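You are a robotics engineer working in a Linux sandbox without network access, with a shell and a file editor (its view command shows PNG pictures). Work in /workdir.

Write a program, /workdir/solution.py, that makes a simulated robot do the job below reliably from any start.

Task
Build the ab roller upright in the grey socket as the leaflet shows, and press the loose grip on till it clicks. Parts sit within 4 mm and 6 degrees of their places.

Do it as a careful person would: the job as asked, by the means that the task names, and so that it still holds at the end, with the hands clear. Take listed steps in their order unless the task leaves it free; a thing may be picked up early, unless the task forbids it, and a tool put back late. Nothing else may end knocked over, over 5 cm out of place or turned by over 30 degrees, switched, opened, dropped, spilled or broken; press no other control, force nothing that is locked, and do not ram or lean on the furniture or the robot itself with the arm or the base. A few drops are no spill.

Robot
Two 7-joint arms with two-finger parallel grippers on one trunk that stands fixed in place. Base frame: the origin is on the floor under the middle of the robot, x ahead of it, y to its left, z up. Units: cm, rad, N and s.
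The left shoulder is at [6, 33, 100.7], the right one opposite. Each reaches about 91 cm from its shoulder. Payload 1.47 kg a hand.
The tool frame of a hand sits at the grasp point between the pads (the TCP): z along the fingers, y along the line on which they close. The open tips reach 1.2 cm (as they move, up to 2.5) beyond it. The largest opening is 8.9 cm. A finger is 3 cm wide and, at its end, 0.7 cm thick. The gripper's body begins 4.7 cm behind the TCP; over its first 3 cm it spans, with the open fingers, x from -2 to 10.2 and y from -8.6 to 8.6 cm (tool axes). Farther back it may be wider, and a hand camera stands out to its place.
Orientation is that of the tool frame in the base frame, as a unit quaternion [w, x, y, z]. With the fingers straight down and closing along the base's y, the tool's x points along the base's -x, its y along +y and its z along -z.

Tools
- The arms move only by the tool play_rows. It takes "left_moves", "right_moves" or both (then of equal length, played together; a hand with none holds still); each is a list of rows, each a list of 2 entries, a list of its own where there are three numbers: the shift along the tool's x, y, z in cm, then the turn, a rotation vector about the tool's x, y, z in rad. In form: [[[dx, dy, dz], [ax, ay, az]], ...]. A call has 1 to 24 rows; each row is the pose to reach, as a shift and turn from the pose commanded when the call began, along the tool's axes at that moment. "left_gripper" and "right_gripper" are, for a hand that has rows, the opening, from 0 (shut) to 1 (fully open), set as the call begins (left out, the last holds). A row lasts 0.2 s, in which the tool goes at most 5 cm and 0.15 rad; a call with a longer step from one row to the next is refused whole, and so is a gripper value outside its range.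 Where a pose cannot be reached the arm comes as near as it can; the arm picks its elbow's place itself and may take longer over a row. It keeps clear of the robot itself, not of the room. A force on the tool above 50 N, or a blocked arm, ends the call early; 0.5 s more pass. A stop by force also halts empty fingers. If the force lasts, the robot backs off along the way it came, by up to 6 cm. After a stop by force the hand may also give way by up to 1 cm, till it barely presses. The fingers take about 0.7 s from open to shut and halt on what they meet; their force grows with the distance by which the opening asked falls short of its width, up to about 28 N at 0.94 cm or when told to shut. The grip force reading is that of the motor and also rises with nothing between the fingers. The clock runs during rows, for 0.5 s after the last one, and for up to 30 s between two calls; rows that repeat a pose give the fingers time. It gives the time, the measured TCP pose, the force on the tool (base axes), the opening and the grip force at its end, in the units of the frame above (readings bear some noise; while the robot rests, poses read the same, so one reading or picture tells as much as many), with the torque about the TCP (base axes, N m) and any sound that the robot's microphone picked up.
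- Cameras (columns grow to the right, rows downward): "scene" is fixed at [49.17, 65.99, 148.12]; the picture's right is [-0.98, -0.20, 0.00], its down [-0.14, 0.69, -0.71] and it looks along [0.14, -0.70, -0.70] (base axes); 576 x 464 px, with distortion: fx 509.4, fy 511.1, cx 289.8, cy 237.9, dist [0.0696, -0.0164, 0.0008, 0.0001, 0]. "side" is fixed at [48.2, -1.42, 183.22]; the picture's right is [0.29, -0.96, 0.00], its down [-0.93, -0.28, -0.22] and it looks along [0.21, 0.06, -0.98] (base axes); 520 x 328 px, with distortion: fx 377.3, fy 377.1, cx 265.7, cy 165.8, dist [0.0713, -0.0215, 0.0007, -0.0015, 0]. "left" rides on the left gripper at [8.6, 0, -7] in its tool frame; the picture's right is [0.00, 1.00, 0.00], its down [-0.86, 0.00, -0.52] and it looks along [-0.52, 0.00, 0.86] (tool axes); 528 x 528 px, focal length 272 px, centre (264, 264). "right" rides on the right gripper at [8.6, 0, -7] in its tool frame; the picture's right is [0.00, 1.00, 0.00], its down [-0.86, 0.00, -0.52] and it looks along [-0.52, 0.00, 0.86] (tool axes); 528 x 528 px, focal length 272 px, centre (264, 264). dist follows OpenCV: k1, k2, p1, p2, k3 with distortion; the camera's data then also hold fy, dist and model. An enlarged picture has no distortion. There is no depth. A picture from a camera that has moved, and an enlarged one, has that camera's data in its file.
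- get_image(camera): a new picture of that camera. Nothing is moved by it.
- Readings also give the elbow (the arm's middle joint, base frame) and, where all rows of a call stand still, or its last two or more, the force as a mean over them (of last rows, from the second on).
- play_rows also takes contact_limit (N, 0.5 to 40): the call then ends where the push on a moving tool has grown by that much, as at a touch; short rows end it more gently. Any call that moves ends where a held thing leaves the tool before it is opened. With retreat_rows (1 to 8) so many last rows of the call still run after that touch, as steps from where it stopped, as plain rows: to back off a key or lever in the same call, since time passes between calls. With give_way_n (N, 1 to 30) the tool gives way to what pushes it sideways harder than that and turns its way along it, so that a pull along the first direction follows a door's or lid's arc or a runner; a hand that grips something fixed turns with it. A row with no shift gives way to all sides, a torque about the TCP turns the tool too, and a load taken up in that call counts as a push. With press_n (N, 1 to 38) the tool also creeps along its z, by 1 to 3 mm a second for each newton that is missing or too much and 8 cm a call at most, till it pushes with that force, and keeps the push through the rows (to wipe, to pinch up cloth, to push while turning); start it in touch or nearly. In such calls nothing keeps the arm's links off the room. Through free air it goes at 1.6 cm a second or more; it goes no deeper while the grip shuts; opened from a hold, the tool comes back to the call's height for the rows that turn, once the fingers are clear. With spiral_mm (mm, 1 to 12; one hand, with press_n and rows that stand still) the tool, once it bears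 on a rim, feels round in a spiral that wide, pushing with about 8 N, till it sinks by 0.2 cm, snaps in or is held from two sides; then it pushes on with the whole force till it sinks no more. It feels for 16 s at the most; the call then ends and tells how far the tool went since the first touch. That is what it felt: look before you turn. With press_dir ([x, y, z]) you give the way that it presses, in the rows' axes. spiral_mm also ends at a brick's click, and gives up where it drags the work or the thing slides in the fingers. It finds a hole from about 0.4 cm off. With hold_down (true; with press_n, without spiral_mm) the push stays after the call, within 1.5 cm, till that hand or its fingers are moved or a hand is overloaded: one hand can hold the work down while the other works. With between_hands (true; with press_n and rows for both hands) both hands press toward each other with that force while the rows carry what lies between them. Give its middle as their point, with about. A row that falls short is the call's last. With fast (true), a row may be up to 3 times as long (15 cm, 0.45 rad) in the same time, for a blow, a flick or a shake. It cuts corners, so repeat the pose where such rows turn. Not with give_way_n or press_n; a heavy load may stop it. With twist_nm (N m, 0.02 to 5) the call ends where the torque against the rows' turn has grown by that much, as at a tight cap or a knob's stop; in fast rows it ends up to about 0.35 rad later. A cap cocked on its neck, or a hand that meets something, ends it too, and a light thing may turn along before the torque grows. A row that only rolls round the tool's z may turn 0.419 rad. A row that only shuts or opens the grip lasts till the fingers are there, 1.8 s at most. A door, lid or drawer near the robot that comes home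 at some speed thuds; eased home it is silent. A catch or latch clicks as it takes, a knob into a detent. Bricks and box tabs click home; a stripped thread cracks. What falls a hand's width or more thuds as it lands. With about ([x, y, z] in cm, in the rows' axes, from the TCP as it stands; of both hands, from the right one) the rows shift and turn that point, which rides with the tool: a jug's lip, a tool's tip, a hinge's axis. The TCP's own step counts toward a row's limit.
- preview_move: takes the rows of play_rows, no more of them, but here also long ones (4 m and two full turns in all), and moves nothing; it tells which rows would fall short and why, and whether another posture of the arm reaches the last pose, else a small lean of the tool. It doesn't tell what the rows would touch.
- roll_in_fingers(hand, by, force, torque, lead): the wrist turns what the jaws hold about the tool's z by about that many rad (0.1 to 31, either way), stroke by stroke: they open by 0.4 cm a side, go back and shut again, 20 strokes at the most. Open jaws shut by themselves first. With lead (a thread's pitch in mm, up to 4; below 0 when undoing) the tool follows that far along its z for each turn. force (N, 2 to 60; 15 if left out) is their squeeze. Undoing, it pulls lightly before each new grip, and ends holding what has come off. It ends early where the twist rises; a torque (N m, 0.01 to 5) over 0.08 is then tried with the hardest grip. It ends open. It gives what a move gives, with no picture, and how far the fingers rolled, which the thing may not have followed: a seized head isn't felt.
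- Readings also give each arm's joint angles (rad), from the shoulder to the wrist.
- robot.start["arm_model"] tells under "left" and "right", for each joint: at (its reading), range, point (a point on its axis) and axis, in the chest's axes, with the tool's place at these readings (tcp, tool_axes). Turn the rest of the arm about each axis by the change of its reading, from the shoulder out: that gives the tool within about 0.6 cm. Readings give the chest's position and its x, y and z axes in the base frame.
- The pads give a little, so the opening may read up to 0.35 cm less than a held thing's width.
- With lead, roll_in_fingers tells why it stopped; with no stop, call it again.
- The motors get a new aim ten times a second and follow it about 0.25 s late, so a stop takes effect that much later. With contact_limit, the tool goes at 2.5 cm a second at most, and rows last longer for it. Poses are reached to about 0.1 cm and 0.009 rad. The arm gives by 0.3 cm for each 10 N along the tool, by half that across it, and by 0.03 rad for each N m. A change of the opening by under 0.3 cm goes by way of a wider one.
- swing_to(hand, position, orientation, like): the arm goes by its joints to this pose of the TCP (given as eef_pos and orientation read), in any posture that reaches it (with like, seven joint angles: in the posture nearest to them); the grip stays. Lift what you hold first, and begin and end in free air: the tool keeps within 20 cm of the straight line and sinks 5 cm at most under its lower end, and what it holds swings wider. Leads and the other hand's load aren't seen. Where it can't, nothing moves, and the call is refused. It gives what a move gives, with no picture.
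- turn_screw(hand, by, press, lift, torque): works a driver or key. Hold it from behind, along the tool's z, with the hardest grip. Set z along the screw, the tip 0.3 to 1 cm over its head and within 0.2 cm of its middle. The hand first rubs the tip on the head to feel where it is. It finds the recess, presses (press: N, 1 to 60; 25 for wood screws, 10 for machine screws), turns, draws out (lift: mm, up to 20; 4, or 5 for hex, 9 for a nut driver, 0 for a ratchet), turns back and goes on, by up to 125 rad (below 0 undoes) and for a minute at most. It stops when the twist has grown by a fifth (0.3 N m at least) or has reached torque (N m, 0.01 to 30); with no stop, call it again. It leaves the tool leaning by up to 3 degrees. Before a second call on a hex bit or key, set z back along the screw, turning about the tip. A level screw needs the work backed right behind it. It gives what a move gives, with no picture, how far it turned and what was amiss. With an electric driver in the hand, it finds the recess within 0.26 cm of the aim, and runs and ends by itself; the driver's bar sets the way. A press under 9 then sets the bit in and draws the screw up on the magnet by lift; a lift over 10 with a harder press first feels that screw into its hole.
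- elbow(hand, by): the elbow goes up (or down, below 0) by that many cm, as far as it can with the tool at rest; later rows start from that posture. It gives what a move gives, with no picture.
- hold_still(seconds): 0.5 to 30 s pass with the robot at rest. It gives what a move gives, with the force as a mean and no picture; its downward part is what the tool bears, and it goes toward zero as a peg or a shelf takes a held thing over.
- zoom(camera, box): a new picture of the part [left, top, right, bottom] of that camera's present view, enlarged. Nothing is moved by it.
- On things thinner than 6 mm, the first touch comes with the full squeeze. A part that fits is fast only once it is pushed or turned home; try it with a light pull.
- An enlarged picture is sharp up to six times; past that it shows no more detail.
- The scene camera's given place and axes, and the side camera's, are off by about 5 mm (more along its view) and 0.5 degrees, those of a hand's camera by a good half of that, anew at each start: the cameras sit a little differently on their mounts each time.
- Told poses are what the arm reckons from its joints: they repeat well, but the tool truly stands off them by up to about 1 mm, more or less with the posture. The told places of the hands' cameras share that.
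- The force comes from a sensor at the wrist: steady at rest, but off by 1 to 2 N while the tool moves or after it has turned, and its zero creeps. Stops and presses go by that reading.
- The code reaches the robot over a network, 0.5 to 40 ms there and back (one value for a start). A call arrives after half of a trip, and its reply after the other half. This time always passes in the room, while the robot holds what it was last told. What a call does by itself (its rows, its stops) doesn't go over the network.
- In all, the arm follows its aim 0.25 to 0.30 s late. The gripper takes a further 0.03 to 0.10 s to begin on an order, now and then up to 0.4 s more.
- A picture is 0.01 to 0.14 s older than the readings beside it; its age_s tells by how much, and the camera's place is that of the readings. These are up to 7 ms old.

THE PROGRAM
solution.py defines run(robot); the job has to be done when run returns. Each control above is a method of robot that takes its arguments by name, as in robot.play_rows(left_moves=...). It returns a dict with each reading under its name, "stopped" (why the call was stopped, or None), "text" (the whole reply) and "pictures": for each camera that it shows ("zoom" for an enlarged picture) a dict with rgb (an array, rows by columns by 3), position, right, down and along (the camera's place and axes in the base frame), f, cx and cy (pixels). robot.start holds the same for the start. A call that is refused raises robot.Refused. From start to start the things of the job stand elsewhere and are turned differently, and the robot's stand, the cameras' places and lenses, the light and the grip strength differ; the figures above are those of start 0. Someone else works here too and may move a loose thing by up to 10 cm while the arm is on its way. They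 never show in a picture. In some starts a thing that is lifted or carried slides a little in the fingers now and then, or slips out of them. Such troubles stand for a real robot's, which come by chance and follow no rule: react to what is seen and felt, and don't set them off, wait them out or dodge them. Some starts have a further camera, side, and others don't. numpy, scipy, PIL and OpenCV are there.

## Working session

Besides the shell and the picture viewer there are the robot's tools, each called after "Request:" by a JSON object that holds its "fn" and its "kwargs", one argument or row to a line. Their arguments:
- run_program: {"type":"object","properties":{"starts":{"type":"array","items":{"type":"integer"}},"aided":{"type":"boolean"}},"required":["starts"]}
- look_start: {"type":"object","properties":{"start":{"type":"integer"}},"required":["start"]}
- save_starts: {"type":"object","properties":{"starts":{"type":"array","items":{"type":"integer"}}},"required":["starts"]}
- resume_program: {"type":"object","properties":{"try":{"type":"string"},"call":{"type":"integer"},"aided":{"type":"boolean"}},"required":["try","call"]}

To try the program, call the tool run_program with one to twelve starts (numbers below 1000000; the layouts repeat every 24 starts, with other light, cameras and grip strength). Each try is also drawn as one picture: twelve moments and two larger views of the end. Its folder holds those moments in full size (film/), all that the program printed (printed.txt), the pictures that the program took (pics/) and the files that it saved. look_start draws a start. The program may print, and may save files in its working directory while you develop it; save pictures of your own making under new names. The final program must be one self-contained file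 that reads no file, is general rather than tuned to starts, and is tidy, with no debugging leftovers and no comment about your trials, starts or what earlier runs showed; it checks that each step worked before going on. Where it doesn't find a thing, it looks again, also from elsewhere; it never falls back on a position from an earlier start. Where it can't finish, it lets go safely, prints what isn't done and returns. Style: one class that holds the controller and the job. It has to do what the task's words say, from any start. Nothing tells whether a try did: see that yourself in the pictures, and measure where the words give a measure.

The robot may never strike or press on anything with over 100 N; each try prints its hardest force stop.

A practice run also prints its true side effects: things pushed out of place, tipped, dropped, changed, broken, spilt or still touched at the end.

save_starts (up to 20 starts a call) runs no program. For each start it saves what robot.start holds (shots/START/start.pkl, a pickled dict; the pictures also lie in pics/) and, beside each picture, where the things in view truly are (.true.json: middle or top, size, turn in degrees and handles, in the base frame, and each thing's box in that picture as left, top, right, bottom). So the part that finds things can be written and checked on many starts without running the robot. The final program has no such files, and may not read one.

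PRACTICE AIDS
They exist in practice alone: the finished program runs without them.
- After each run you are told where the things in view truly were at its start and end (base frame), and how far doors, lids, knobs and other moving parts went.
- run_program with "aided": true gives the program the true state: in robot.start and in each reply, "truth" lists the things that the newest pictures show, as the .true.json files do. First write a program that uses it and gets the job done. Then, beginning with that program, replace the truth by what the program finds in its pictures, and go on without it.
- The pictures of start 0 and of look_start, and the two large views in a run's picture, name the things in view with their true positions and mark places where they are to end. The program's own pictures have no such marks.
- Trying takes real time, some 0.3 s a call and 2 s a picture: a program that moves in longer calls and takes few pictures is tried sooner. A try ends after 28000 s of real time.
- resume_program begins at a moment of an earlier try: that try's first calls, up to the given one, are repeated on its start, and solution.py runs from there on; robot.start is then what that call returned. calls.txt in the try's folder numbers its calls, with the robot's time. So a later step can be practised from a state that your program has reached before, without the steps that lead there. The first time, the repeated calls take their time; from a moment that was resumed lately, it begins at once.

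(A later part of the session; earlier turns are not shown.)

Request:
{"fn": "run_program", "kwargs": {
  "starts": [29,30,31,32,33,34,35,36],
  "aided": true
}}

```text
start 29: the program ran to its end; ended at 246 s after 148 calls; force stops 0; side effects: none; picture: runs/015_start29/film.png
truly, at the start (base frame, cm): roller axle middle [57.7, 9.9, 77.5], turned -4.0 degrees; spacer ring middle [54.4, -15.7, 74.5], turned -36.0 degrees; roller wheel middle [76.3, 25.3, 75.5], turned -142.0 degrees; roller wheel middle [77.3, -27.3, 75.5], turned -38.0 degrees; spacer ring middle [61.4, -23.0, 74.5], turned -56.0 degrees; roller grip middle [62.6, -45.7, 79.2], turned -90.0 degrees; axle rest middle [57.9, 12.0, 75.7], turned -94.0 degrees
truly, at the end (base frame, cm): roller axle middle [71.0, -6.0, 88.5], turned -36.0 degrees; spacer ring middle [54.4, -15.7, 74.5], turned -36.0 degrees; roller wheel middle [76.3, 25.3, 75.5], turned -142.0 degrees; roller wheel middle [77.3, -27.3, 75.5], turned -38.0 degrees; spacer ring middle [61.4, -23.0, 74.5], turned -56.0 degrees; roller grip middle [62.6, -45.7, 79.2], turned -90.0 degrees; axle rest middle [57.8, 12.0, 75.7], turned -94.0 degrees
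                                                                                                                                                                                                                                                                                                                                                                                                                                                                                                                                                                                                                                                                                                                                                                                                                                                                                                                                                                                                                                                                                                                                                                                                                                                                                                                                                                                                                                                                                                                                                                                                                                                                                                                                                                                                                                                                                                                                                                                                                                                                                                                                                                                                                                                                                                                                                                                                                                                                                                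                                                                                                end

start 30: the program ran to its end; ended at 414 s after 220 calls; force stops 0; side effects: none; picture: runs/015_start30/film.png
truly, at the start (base frame, cm): roller axle middle [56.7, 14.0, 77.5], turned -21.0 degrees; spacer ring middle [55.9, -23.6, 74.5], turned -92.0 degrees; roller wheel middle [76.9, 22.5, 75.5], turned -162.0 degrees; roller wheel middle [77.6, -33.9, 75.5], turned -20.0 degrees; spacer ring middle [61.1, -32.1, 74.5], turned -37.0 degrees; roller grip middle [52.9, -43.2, 79.2], turned -115.0 degrees; axle rest middle [57.5, 15.9, 75.7], turned -111.0 degrees
truly, at the end (base frame, cm): roller axle middle [71.0, -6.0, 88.5], turned -21.0 degrees; spacer ring middle [71.0, -6.1, 86.5], turned -80.0 degrees; roller wheel middle [71.0, -6.0, 91.5], turned -161.0 degrees; roller wheel middle [71.0, -6.0, 88.5], turned -17.0 degrees; spacer ring middle [70.9, -6.0, 93.5], turned -19.0 degrees; roller grip middle [71.0, -6.0, 99.3], turned -79.0 degrees; axle rest middle [57.4, 15.9, 75.7], turned -111.0 degrees
                                                                                                                                                                                                                                                                                                                                                                                                                                                                                                                                                                                                                                                                                                                                                                                                                                                                                                                                                                                                                                                                                                                                                                                                                                                                        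                                                                                                                                                                                                                                                                                                                                                                                                                                                                                                                                                                                                                                                                                                                                                                                                                                                                                                                                                                                                                                                                                                                                                                                                                                                                                                                        end

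start 31: the program ran to its end; ended at 422 s after 220 calls; force stops 0; side effects: none; picture: runs/015_start31/film.png
truly, at the start (base frame, cm): roller axle middle [55.0, 20.2, 77.5], turned 9.0 degrees; spacer ring middle [58.3, -22.7, 74.5], turned -29.0 degrees; roller wheel middle [73.0, 18.7, 75.5], turned -163.0 degrees; roller wheel middle [76.6, -32.7, 75.5], turned -17.0 degrees; spacer ring middle [53.8, -32.8, 74.5], turned -51.0 degrees; roller grip middle [68.9, -46.5, 79.2], turned -88.0 degrees; axle rest middle [54.8, 22.2, 75.7], turned -81.0 degrees
truly, at the end (base frame, cm): roller axle middle [71.1, -6.0, 88.5], turned -20.0 degrees; spacer ring middle [71.0, -6.0, 86.5], turned -19.0 degrees; roller wheel middle [71.1, -6.0, 88.5], turned -162.0 degrees; roller wheel middle [71.0, -6.0, 91.5], turned -15.0 degrees; spacer ring middle [71.1, -6.0, 93.5], turned -31.0 degrees; roller grip middle [71.1, -6.0, 99.3], turned -52.0 degrees; axle rest middle [54.8, 22.2, 75.7], turned -81.0 degrees
                                                                                                                                                                                                                                                                                                                                                                                                                                                                                                                                                                                                                                                                                                                                                                                                                                                                                                                                                                                                                                                                                                                                                                                                                                                                                                                                                                                  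                                                                                                                                                                                                                                                                                                                                                                                                                                                                                                                                                                                                                                                                                                                                                                                                                                                                                                                                                                                                                                                                                                                                                                                                              end

start 32: the program ran to its end; ended at 415 s after 227 calls; force stops 0; side effects: none; picture: runs/015_start32/film.png
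truly, at the start (base frame, cm): roller axle middle [55.9, 11.1, 77.5], turned 10.0 degrees; spacer ring middle [61.0, -21.8, 74.5], turned -24.0 degrees; roller wheel middle [74.8, 20.1, 75.5], turned -123.0 degrees; roller wheel middle [76.1, -27.1, 75.5], turned -28.0 degrees; spacer ring middle [59.6, -31.4, 74.5], turned -72.0 degrees; roller grip middle [53.8, -42.2, 79.2], turned -104.0 degrees; axle rest middle [55.6, 13.1, 75.7], turned -80.0 degrees
truly, at the end (base frame, cm): roller axle middle [71.0, -6.0, 88.5], turned -21.0 degrees; spacer ring middle [71.0, -6.0, 86.5], turned -13.0 degrees; roller wheel middle [71.0, -6.0, 91.5], turned -162.0 degrees; roller wheel middle [70.9, -6.0, 88.5], turned -18.0 degrees; spacer ring middle [71.0, -6.0, 93.5], turned -9.0 degrees; roller grip middle [71.0, -6.0, 99.3], turned -71.0 degrees; axle rest middle [55.6, 13.1, 75.7], turned -79.0 degrees
                                                                                                                                                                                                                                                                                                                                                                                                                                                                                                                                                                                                                                                                                                                                                                                                                                                                                                                                                                                                                                                                                                                                                                                                                                                                                                                                                                                                                                                                                                                             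                                                                                                                                                                                                                                                                                                                                                                                                                                                                                                                                                                                                                                                                                                                                                                                                                                                                                                                                                                                                                                                                   end

start 33: the program ran to its end; ended at 386 s after 218 calls; force stops 0; side effects: none; picture: runs/015_start33/film.png
truly, at the start (base frame, cm): roller axle middle [54.8, 15.7, 77.5], turned 6.0 degrees; spacer ring middle [53.9, -12.4, 74.5], turned -62.0 degrees; roller wheel middle [76.0, 19.0, 75.5], turned -153.0 degrees; roller wheel middle [74.5, -23.7, 75.5], turned -64.0 degrees; spacer ring middle [52.5, -25.2, 74.5], turned -40.0 degrees; roller grip middle [63.9, -44.4, 79.2], turned -62.0 degrees; axle rest middle [54.6, 17.7, 75.7], turned -84.0 degrees
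truly, at the end (base frame, cm): roller axle middle [71.0, -6.0, 88.5], turned -14.0 degrees; spacer ring middle [71.0, -6.0, 86.5], turned -73.0 degrees; roller wheel middle [71.1, -6.0, 91.5], turned -163.0 degrees; roller wheel middle [71.1, -6.0, 88.5], turned -91.0 degrees; spacer ring middle [71.1, -6.0, 93.5], turned -26.0 degrees; roller grip middle [71.0, -6.0, 99.3], turned -29.0 degrees; axle rest middle [54.6, 17.7, 75.7], turned -84.0 degrees
                                                                                                                                                                                                                                                                                                                                                                                                                                                                                                                                                                                                                                                                                                                                                                                                                                                                                                                                                                                                                                                                                                                                                                                                                                                                                                                                                                                                                                                                                                                                                                                                                                                                                                                                                                                                                                                                                                                                                                                                                 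                                                                                                                                                                                                                                                                                                                                                                                                                                                                                                                                                                               end

start 34: the program ran to its end; ended at 841 s after 518 calls; force stops 0; side effects: none; picture: runs/015_start34/film.png
truly, at the start (base frame, cm): roller axle middle [56.0, 19.7, 77.5], turned -11.0 degrees; spacer ring middle [54.7, -20.4, 74.5], turned -57.0 degrees; roller wheel middle [76.0, 25.2, 75.5], turned -164.0 degrees; roller wheel middle [75.9, -29.8, 75.5], turned -28.0 degrees; spacer ring middle [54.3, -27.2, 74.5], turned -51.0 degrees; roller grip middle [62.3, -44.9, 79.2], turned -68.0 degrees; axle rest middle [56.5, 21.7, 75.7], turned -101.0 degrees
truly, at the end (base frame, cm): roller axle middle [71.0, -6.1, 88.5], turned -21.0 degrees; spacer ring middle [71.1, -6.1, 86.5], turned -51.0 degrees; roller wheel middle [71.0, -6.0, 91.5], turned -162.0 degrees; roller wheel middle [71.0, -6.1, 88.5], turned -18.0 degrees; spacer ring middle [71.0, -6.0, 93.5], turned -136.0 degrees; roller grip middle [72.7, -10.0, 97.8], turned -48.0 degrees; axle rest middle [56.4, 21.7, 75.7], turned -101.0 degrees
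                                                                                                                                                                                                                                                                                                                                                                                                                                                                                                                                                                                                                                                                                                                                                                                                                                                                                                                                                                                                                                                                                                                                                                                                                                                                                                                                                                                                                                                                                                                                                                                                                                                                                                                                                                                                                                                                                                                                                                                                                                                                                                                                                                                                                                                                                                                                                                                                                                                                                                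                                                                                                end

start 35: the program ran to its end; ended at 362 s after 205 calls; force stops 0; side effects: none; picture: runs/015_start35/film.png
truly, at the start (base frame, cm): roller axle middle [54.4, 22.3, 77.5], turned -7.0 degrees; spacer ring middle [58.4, -19.6, 74.5], turned -91.0 degrees; roller wheel middle [73.7, 17.6, 75.5], turned -162.0 degrees; roller wheel middle [72.5, -24.2, 75.5], turned -16.0 degrees; spacer ring middle [52.9, -30.5, 74.5], turned -39.0 degrees; roller grip middle [69.9, -39.3, 79.2], turned -108.0 degrees; axle rest middle [54.7, 24.3, 75.7], turned -97.0 degrees
truly, at the end (base frame, cm): roller axle middle [71.0, -6.0, 88.5], turned -23.0 degrees; spacer ring middle [71.0, -6.1, 86.5], turned -84.0 degrees; roller wheel middle [71.0, -6.1, 91.5], turned -162.0 degrees; roller wheel middle [71.0, -6.0, 88.5], turned -15.0 degrees; spacer ring middle [71.0, -6.0, 93.5], turned -31.0 degrees; roller grip middle [71.0, -6.0, 99.3], turned -80.0 degrees; axle rest middle [54.7, 24.3, 75.7], turned -96.0 degrees
                                                                                                                                                                                                                                                                                                                                                                                                                                                                                                                                                                                                                                                                                                                                                                                                                                                                                                                                                                                                                                                                                                                                                                                                                                                                           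                                                                                                                                                                                                                                                                                                                                                                                                                                                                                                                                                                                                                                                                                                                                                                                                                                                                                                                                                                                                                                                                                                                                                                                                                                                                                                                     end

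start 36: the program ran to its end; ended at 320 s after 178 calls; force stops 0; side effects: none; picture: runs/015_start36/film.png
truly, at the start (base frame, cm): roller axle middle [57.5, 10.3, 77.5], turned -2.0 degrees; spacer ring middle [54.5, -18.7, 74.5], turned -90.0 degrees; roller wheel middle [74.4, 22.7, 75.5], turned -147.0 degrees; roller wheel middle [78.1, -31.1, 75.5], turned -30.0 degrees; spacer ring middle [58.5, -32.2, 74.5], turned -21.0 degrees; roller grip middle [58.3, -44.5, 79.2], turned -79.0 degrees; axle rest middle [57.6, 12.3, 75.7], turned -92.0 degrees
truly, at the end (base frame, cm): roller axle middle [71.0, -6.0, 88.5], turned -26.0 degrees; spacer ring middle [71.0, -6.0, 86.5], turned -82.0 degrees; roller wheel middle [71.0, -6.0, 91.5], turned -162.0 degrees; roller wheel middle [71.0, -6.0, 88.5], turned -17.0 degrees; spacer ring middle [70.9, -6.0, 93.5], turned 2.0 degrees; roller grip middle [71.0, -6.0, 99.3], turned -43.0 degrees; axle rest middle [57.5, 12.3, 75.7], turned -91.0 degrees
                                                                                                                                                                                                                                                                                                                                                                                                                                                                                                                                                                                                                                                                                                                                                                                                                                                                                                                                                                                                                                                                                                                                                                                                                                                                                                                                                                                   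                                                                                                                                                                                                                                                                                                                                                                                                                                                                                                                                                                                                                                                                                                                                                                                                                                                                                                                                                                                                                                                                                                                                                                                                             end
```

```bash
cd /workdir && python dev/sum.py 015 | cut -c1-700; grep -h "sits.* wheel" runs/015_*/printed.txt; grep -n -A32 "FAULT axle" runs/015_start29/printed.txt | cut -c1-200
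```

```text
015_start29 | !! FAULT axle at [71.  -6.1 83. ] | Trouble: the axle cannot be made out in the fingers. | #39 axle SLIP at [67.2, -1.66, 97.51] | !! measure the axle cannot be made out | #57 axle take STOP in row 19 (right hand): touch; the | Trouble: the fingers met something above the axle. | #69 axle take STOP in row 19 (right hand): touch; the | Trouble: the fingers met something above the axle. | #81 axle take STOP in row 19 (right hand): touch; the | Trouble: the fingers met something above the axle. | #93 axle take STOP in row 19 (right hand): touch; the | Trouble: the fingers met something above the axle. | #105 axle take STOP in row 19 (right hand): touch; the | Trouble: the fingers 
015_start30 | !! FAULT axle at [71. -6. 78.] | Trouble: the axle sticks on the way down. | #50 axle put_down STOP in row 22 (left hand): touch; the | !! FAULT ring at [71.  -6.  98.4] | Trouble: the ring is not in the fingers. | Done
015_start31 | !! FAULT axle at [71. -6. 78.] | Trouble: the axle sticks on the way down. | #50 axle put_down STOP in row 23 (left hand): touch; the | !! FAULT ring at [71.  -6.  96.7] | Trouble: the ring is not in the fingers. | Done
015_start32 | !! FAULT axle at [71.1 -6.  78.1] | Trouble: the axle sticks on the way down. | #49 axle put_down STOP in row 23 (left hand): touch; the | !! FAULT wheel at [71.1 -5.9 96.2] | Trouble: the wheel is not in the fingers. | Trouble: the ring is no longer where it was. | Done
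015_start33 | !! FAULT ring at [71.1 -5.9 97.1] | #65 ring heard thud | Trouble: the ring is not in the fingers. | Trouble: the wheel is no longer where it was. | !! FAULT wheel at [ 68.5 -15.7 104.7] | #96 wheel heard thud | Trouble: the wheel is not in the fingers. | #119 wheel thread STOP in row 8 (right hand): touch; the | #121 wheel thread STOP in row 11 (right hand): touch; the | Done
015_start34 | Trouble: the wheel is no longer where it was. | #96 wheel heard thud | #97 wheel SLIP at [70.78, -16.72, 101.9] | #114 wheel SLIP at [70.63, -16.78, 93.96] | !! sits not wheel [ 0.05 -0.03 -0.06] slant 0.7 spin -3.5 sup 1.00 [-3] | #213 ring SLIP at [65.71, -22.68, 89.47] | #229 ring SLIP at [65.58, -23.06, 100.82] | #273 grip SLIP at [70.51, -6.23, 112.04] | Trouble: no loose grip is to be seen. | Trouble: no loose grip is to be seen. | Trouble: no loose grip is to be seen. | Trouble: no loose grip is to be seen. | Trouble: no loose grip is to be seen. | Trouble: no loose grip is to be seen.
015_start35 | !! FAULT wheel at [ 71.   -6.  104.1] | #89 wheel heard thud | Trouble: the wheel is not in the fingers. | !! FAULT ring at [ 71.   -6.  104.1] | Trouble: the ring is not in the fingers. | Done
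015_start36 | !! FAULT wheel at [ 71.   -6.  104.1] | #116 wheel heard thud | Trouble: the wheel is not in the fingers. | !! FAULT ring at [71.1 -6.1 96.6] | Trouble: the ring is not in the fingers. | Done
   sits wheel [ 0.02  0.07 -0.02] slant 1.2 spin 1.5 sup 0.99 [1]
   sits wheel [ 0.01 -0.01  0.11] slant 0.3 spin 1.0 sup 1.00 [1, 1]
   sits wheel [-0.08  0.05  0.01] slant 1.5 spin 0.0 sup 0.99 [0]
   sits wheel [-0.03  0.06 -0.01] slant 0.8 spin 3.0 sup 0.95 [0, 3]
   sits wheel [-0.08 -0.01 -0.02] slant 1.3 spin -0.5 sup 0.99 [0]
   sits wheel [0.04 0.03 0.06] slant 0.7 spin -0.5 sup 0.94 [0, 0]
   sits wheel [ 0.02  0.05 -0.03] slant 0.9 spin -0.5 sup 0.96 [-1]
   sits wheel [ 0.06  0.01 -0.03] slant 0.6 spin -1.0 sup 0.98 [-1, -1]
!! sits not wheel [ 0.05 -0.03 -0.06] slant 0.7 spin -3.5 sup 1.00 [-3]
   sits wheel [ 0.06  0.07 -0.08] slant 1.2 spin -0.5 sup 1.00 [0]
   sits wheel [-0.    0.03  0.01] slant 0.4 spin -0.5 sup 1.00 [0, 0]
   sits wheel [-0.01 -0.01  0.05] slant 0.3 spin 2.5 sup 1.00 [3]
   sits wheel [-0.03 -0.03  0.02] slant 0.4 spin 0.5 sup 1.00 [3, 0]
   sits wheel [-0.09  0.06 -0.01] slant 1.7 spin 1.0 sup 1.00 [1]
   sits wheel [-0.   -0.07  0.02] slant 0.8 spin 0.5 sup 1.00 [1, 0]
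33:!! FAULT axle at [71.  -6.1 83. ]
34-#34 57.2 set_fingers<thread l [70.41, -5.83, 96.66] F [0.1, -0.1, 0.4] M [0.01, 0.13, 0.06] w 2.76 0.1 IN [-7.2 -0.1  3.9] tilt 0  
35-#35 58.8 set_fingers<thread l [70.41, -5.82, 96.67] F [0.4, 0.5, 0.4] M [0.04, 0.08, 0.03] w 1.56 27.6 IN [-7.2  0.   3.9] tilt 0  
36-   fit see_held axle pic 36 [71.03 -6.08 94.78] z [ 0.13 -0.24 57.3 ] yaw -30 sup 0.18 err [0.13 0.02 6.28] tilt 0 yaw -30.0
37-   fit see_held axle pic 36 [70.98 -6.06 93.59] z [-0.09 -0.08 57.3 ] yaw -30 sup 0.24 err [0.08 0.04 5.09] tilt 0 yaw -30.0
38-   fit see_held axle pic 36 [70.97 -6.06 93.11] z [-0.11 -0.04 57.3 ] yaw -30 sup 0.31 err [0.07 0.04 4.61] tilt 0 yaw -30.0
39-   fit see_held axle pic 36 [70.99 -6.07 96.18] z [ 9.57 -5.64 56.21] yaw -30 sup 0.00 err [0.09 0.03 7.68] tilt 0 yaw -30.0
40-   fit see_held axle pic 36 [70.97 -6.05 94.  ] z [-0.14 -0.05 57.3 ] yaw -30 sup 0.22 err [0.07 0.05 5.5 ] tilt 0 yaw -30.0
41-   fit see_held axle pic 36 [71.02 -6.09 93.16] z [ 0.15 -0.21 57.3 ] yaw -30 sup 0.32 err [0.12 0.01 4.66] tilt 0 yaw -30.0
42-   fit see_held axle pic 36 [71.03 -6.09 96.  ] z [-10.18   5.68  56.1 ] yaw -30 sup 0.00 err [0.13 0.01 7.5 ] tilt 0 yaw -30.0
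43-   fit see_held axle pic 36 [71.03 -6.09 94.5 ] z [-10.18   5.68  56.1 ] yaw -30 sup 0.00 err [0.13 0.01 6.  ] tilt 0 yaw -30.0
44-   fit see_held axle pic 36 [71.   -6.07 93.17] z [ 0.02 -0.13 57.3 ] yaw -30 sup 0.32 err [0.1  0.03 4.67] tilt 0 yaw -30.0
45-   fit see_held axle pic 36 [71.01 -6.08 96.3 ] z [ 21.35 -12.37  51.72] yaw -29 sup 0.00 err [0.11 0.02 7.8 ] tilt 0 yaw -30.0
46-   fit see_held axle pic 36 [71.01 -6.08 94.8 ] z [ 21.35 -12.37  51.72] yaw -29 sup 0.00 err [0.11 0.02 6.3 ] tilt 0 yaw -30.0
47-   fit see_held axle pic 36 [71.01 -6.08 93.3 ] z [ 21.35 -12.37  51.72] yaw -29 sup 0.00 err [0.11 0.02 4.8 ] tilt 0 yaw -30.0
48-   fit see_held axle pic 36 [71.08 -6.11 95.9 ] z [-21.9   12.42  51.47] yaw -30 sup 0.00 err [ 0.18 -0.01  7.4 ] tilt 0 yaw -30.0
49-   fit see_held axle pic 36 [71.08 -6.11 94.4 ] z [-21.9   12.42  51.47] yaw -30 sup 0.00 err [ 0.18 -0.01  5.9 ] tilt 0 yaw -30.0
50-   fit see_held axle pic 36 [71.08 -6.11 92.9 ] z [-21.9   12.42  51.47] yaw -30 sup 0.00 err [ 0.18 -0.01  4.4 ] tilt 0 yaw -30.0
51-Trouble: the axle cannot be made out in the fingers.
52-===== axle 0
53-#37 60.1 put_down<free_hand l [70.4, -5.86, 97.1] F [-0.3, 0.1, -1.3] M [0.0, 0.0, 0.01] w 1.56 27.8 IN [-7.2 -0.   3.8] tilt 0  
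54-#38 63.2 travel<go_home<put_down r [44.0, -28.99, 107.09] F [-0.1, 1.4, 2.5] M [-0.22, 0.18, -0.14] w 8.88 0.1 IN [-7.2 -0.   3.9] tilt 0  
55-#39 65.6 travel<put_down<free_hand l [67.2, -1.66, 97.51] F [-0.4, -0.4, 0.9] M [0.07, -0.01, 0.03] w 0.0 22.6 IN [-1.9  2.  10.4] tilt 0 STOP in row 6 (left hand): the held thing left the tool; th
56-Trouble: the axle is not in the fingers.
57-===== axle 0
58-#40 67.3 set_fingers<let_go<free_hand l [67.18, -1.71, 97.33] F [-0.2, 0.1, 0.1] M [0.0, -0.02, -0.02] w 5.04 0.1 IN [-1.7  1.9 10.2] tilt 0  
59-#41 69.3 let_go<free_hand l [67.19, -1.74, 103.39] F [-0.3, 0.0, -0.2] M [-0.02, -0.07, 0.0] w 5.04 0.0   
60-#42 72.7 travel<go_home<survey l [43.94, 29.08, 106.78] F [-0.1, 0.1, 0.0] M [0.0, -0.03, -0.04] w 5.04 0.1   
61-#43 74.1 swing_home<go_home<survey l [43.99, 29.03, 106.98] F [0.1, -0.1, -0.3] M [0.03, -0.02, -0.01] w 5.04 0.1   
62-#44 75.9 set_fingers<go_home<survey l [43.99, 29.02, 106.98] F [0.0, 0.0, -0.3] M [0.02, -0.04, -0.02] w 8.88 0.2   
63-   survey ring [ 61.32 -22.91  74.5 ] 1.00; ring [ 54.25 -15.57  74.5 ] 1.00; grip [ 62.86 -45.59  79.11] 1.00; wheel [76.26 25.08 75.5 ] 0.98; wheel [ 77.28 -27.06  75.5 ] 0.96; axle [71.98 -4.74 
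64-#47 79.8 travel<aim_camera<measure r [66.74, -7.05, 94.7] F [0.5, 0.6, 2.1] M [-0.15, 0.12, -0.03] w 8.88 0.0   
65-!! measure the axle cannot be made out
```

```bash
cd /workdir && grep -n "^#\(9[3-7]\|11[2-4]\|21[0-3]\|22[6-9]\|2[67][0-9]\) " runs/015_start34/printed.txt | cut -c1-210 | head -34; ls runs/015_start34/film
```

```text
97:#93 157.6 take r [66.8, -21.09, 77.21] F [0.3, -0.4, -0.3] M [0.06, 0.01, 0.02] w 3.55 0.0   
98:#94 159.4 set_fingers<take r [66.85, -21.09, 77.2] F [0.6, -0.6, -0.1] M [0.1, 0.03, 0.04] w 1.84 27.9   
99:#95 161.2 take r [66.7, -21.03, 82.19] F [0.1, 0.1, -1.6] M [0.12, 0.0, -0.02] w 1.84 28.0 IN [-0.3  7.1  1.8] tilt 1  
100:#96 164.6 travel<thread r [70.77, -16.78, 101.82] F [0.1, -0.5, -0.1] M [0.06, 0.01, 0.05] w 0.0 20.3 IN [-12.1   7.3  23.4] tilt 0  EXTRA {'heard': 'thud'}
101:#97 165.3 travel<thread r [70.78, -16.72, 101.9] F [-0.1, 0.4, 0.2] M [-0.05, -0.01, -0.04] w 0.0 20.6 IN [-12.2   7.3  23.4] tilt 0 STOP in row 1 (right hand): the held thing left the tool; the com 
117:#112 189.1 set_fingers<take r [71.2, -16.97, 77.06] F [-0.2, 0.2, 0.3] M [0.07, 0.04, -0.02] w 1.84 28.1   
118:#113 191.1 take r [71.13, -16.88, 82.21] F [0.2, 0.1, -1.9] M [0.12, 0.02, 0.0] w 1.84 28.1 IN [-0.3  7.1  1.9] tilt 5  
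119:#114 193.6 travel<thread r [70.63, -16.78, 93.96] F [-0.1, -0.1, 1.7] M [0.03, 0.05, 0.05] w 0.0 23.0 IN [-6.6  8.8 17.5] tilt 0 STOP in row 10 (right hand): the held thing left the tool; the co 
224:#210 357.1 set_fingers<take r [53.32, -27.3, 76.65] F [0.1, 0.5, -0.3] M [-0.04, -0.04, -0.06] w 3.81 27.8   
225:#211 358.9 take r [53.28, -27.29, 81.57] F [0.1, 0.3, -0.3] M [-0.02, -0.01, -0.04] w 3.81 27.9 IN [-1.3  0.   2. ] tilt 0  
226:#212 362.2 travel<thread r [65.65, -22.59, 89.37] F [-0.1, -0.2, -0.3] M [0.02, -0.06, 0.02] w 0.0 17.0 IN [-12.5   0.1   8.1] tilt 0  
227:#213 362.9 travel<thread r [65.71, -22.68, 89.47] F [0.1, 0.1, 0.4] M [0.0, 0.05, 0.02] w 0.0 18.0 IN [-12.6  -0.    8.1] tilt 0 STOP in row 1 (right hand): the held thing left the tool; the com 
241:#226 379.4 take r [65.06, -22.82, 76.61] F [0.0, -0.1, 0.0] M [0.03, -0.01, 0.01] w 5.2 0.0   
242:#227 381.2 set_fingers<take r [65.06, -22.81, 76.62] F [0.1, -0.4, 0.2] M [0.03, 0.03, 0.05] w 3.71 27.8   
243:#228 383.0 take r [65.12, -22.76, 81.63] F [-0.2, -0.2, -0.1] M [0.02, -0.01, 0.0] w 3.71 27.9 IN [-1.3  0.   2. ] tilt 1  
244:#229 386.2 travel<thread r [65.58, -23.06, 100.82] F [-0.7, 0.1, 0.6] M [-0.02, -0.02, -0.06] w 0.0 23.3 IN [ -6.8 -14.4  16.6] tilt 0 STOP in row 13 (right hand): the held thing left the tool; the co EXTRA
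279:#260 443.1 swing_home<go_home<survey r [43.95, -29.01, 106.98] F [0.1, -1.7, 1.0] M [0.19, 0.09, 0.17] w 8.88 0.0   
281:#263 446.2 travel<aim_camera<measure r [56.75, -43.84, 94.57] F [0.4, -2.6, 1.5] M [0.38, 0.09, 0.16] w 8.88 0.0   
282:#265 448.0 travel<aim_camera<measure r [51.89, -42.72, 89.39] F [0.6, -1.8, 1.0] M [0.21, 0.14, 0.18] w 8.88 0.0   
285:#267 449.8 travel<take r [61.81, -44.82, 88.29] F [0.8, -0.6, -0.1] M [0.02, 0.02, 0.05] w 6.0 0.0   
287:#269 453.9 take r [61.7, -44.81, 81.28] F [0.0, -0.3, 0.4] M [0.05, 0.04, 0.03] w 6.0 0.1   
288:#270 455.7 set_fingers<take r [61.7, -44.83, 81.29] F [0.0, 0.1, 0.4] M [0.03, 0.05, -0.01] w 2.96 27.9   
289:#271 457.5 take r [61.72, -44.85, 86.21] F [-0.2, 0.4, 0.9] M [0.01, 0.06, -0.04] w 2.96 15.0 IN [-5.4  0.1  4.6] tilt 1  
290:#272 462.1 travel<thread r [65.9, -22.42, 94.04] F [-0.3, 0.3, -0.4] M [0.0, -0.01, -0.02] w 2.96 28.1 IN [-5.6  0.1  4.4] tilt 2  
291:#273 467.1 travel<thread r [70.51, -6.23, 112.04] F [-1.1, 0.9, 0.1] M [-0.05, -0.04, -0.14] w 0.0 22.4 IN [-12.4   4.3   7. ] tilt 28 STOP in row 19 (right hand): the held thing left the tool; the co 
294:#274 468.9 set_fingers<let_go<free_hand r [70.51, -6.23, 112.02] F [-0.7, 0.9, 0.3] M [-0.06, 0.01, -0.14] w 6.0 0.0 IN [-12.4   4.3   7. ] tilt 28  
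295:#275 471.4 let_go<free_hand r [63.96, -8.72, 114.77] F [-0.8, 1.0, 0.4] M [-0.07, 0.01, -0.14] w 6.0 0.0   
296:#276 474.2 travel<aim_camera<find_built_in r [56.04, -12.24, 105.86] F [-0.6, 1.1, 0.1] M [-0.04, 0.0, -0.15] w 8.88 0.0   
298:#278 475.9 travel<aim_camera<find_built_in r [59.77, -21.77, 107.59] F [-1.0, 1.4, 0.3] M [-0.08, -0.02, -0.23] w 8.88 0.1   
00_0s.png
01_43s.png
02_71s.png
03_110s.png
04_141s.png
05_202s.png
06_255s.png
07_355s.png
08_443s.png
09_611s.png
10_717s.png
11_841s.png
```

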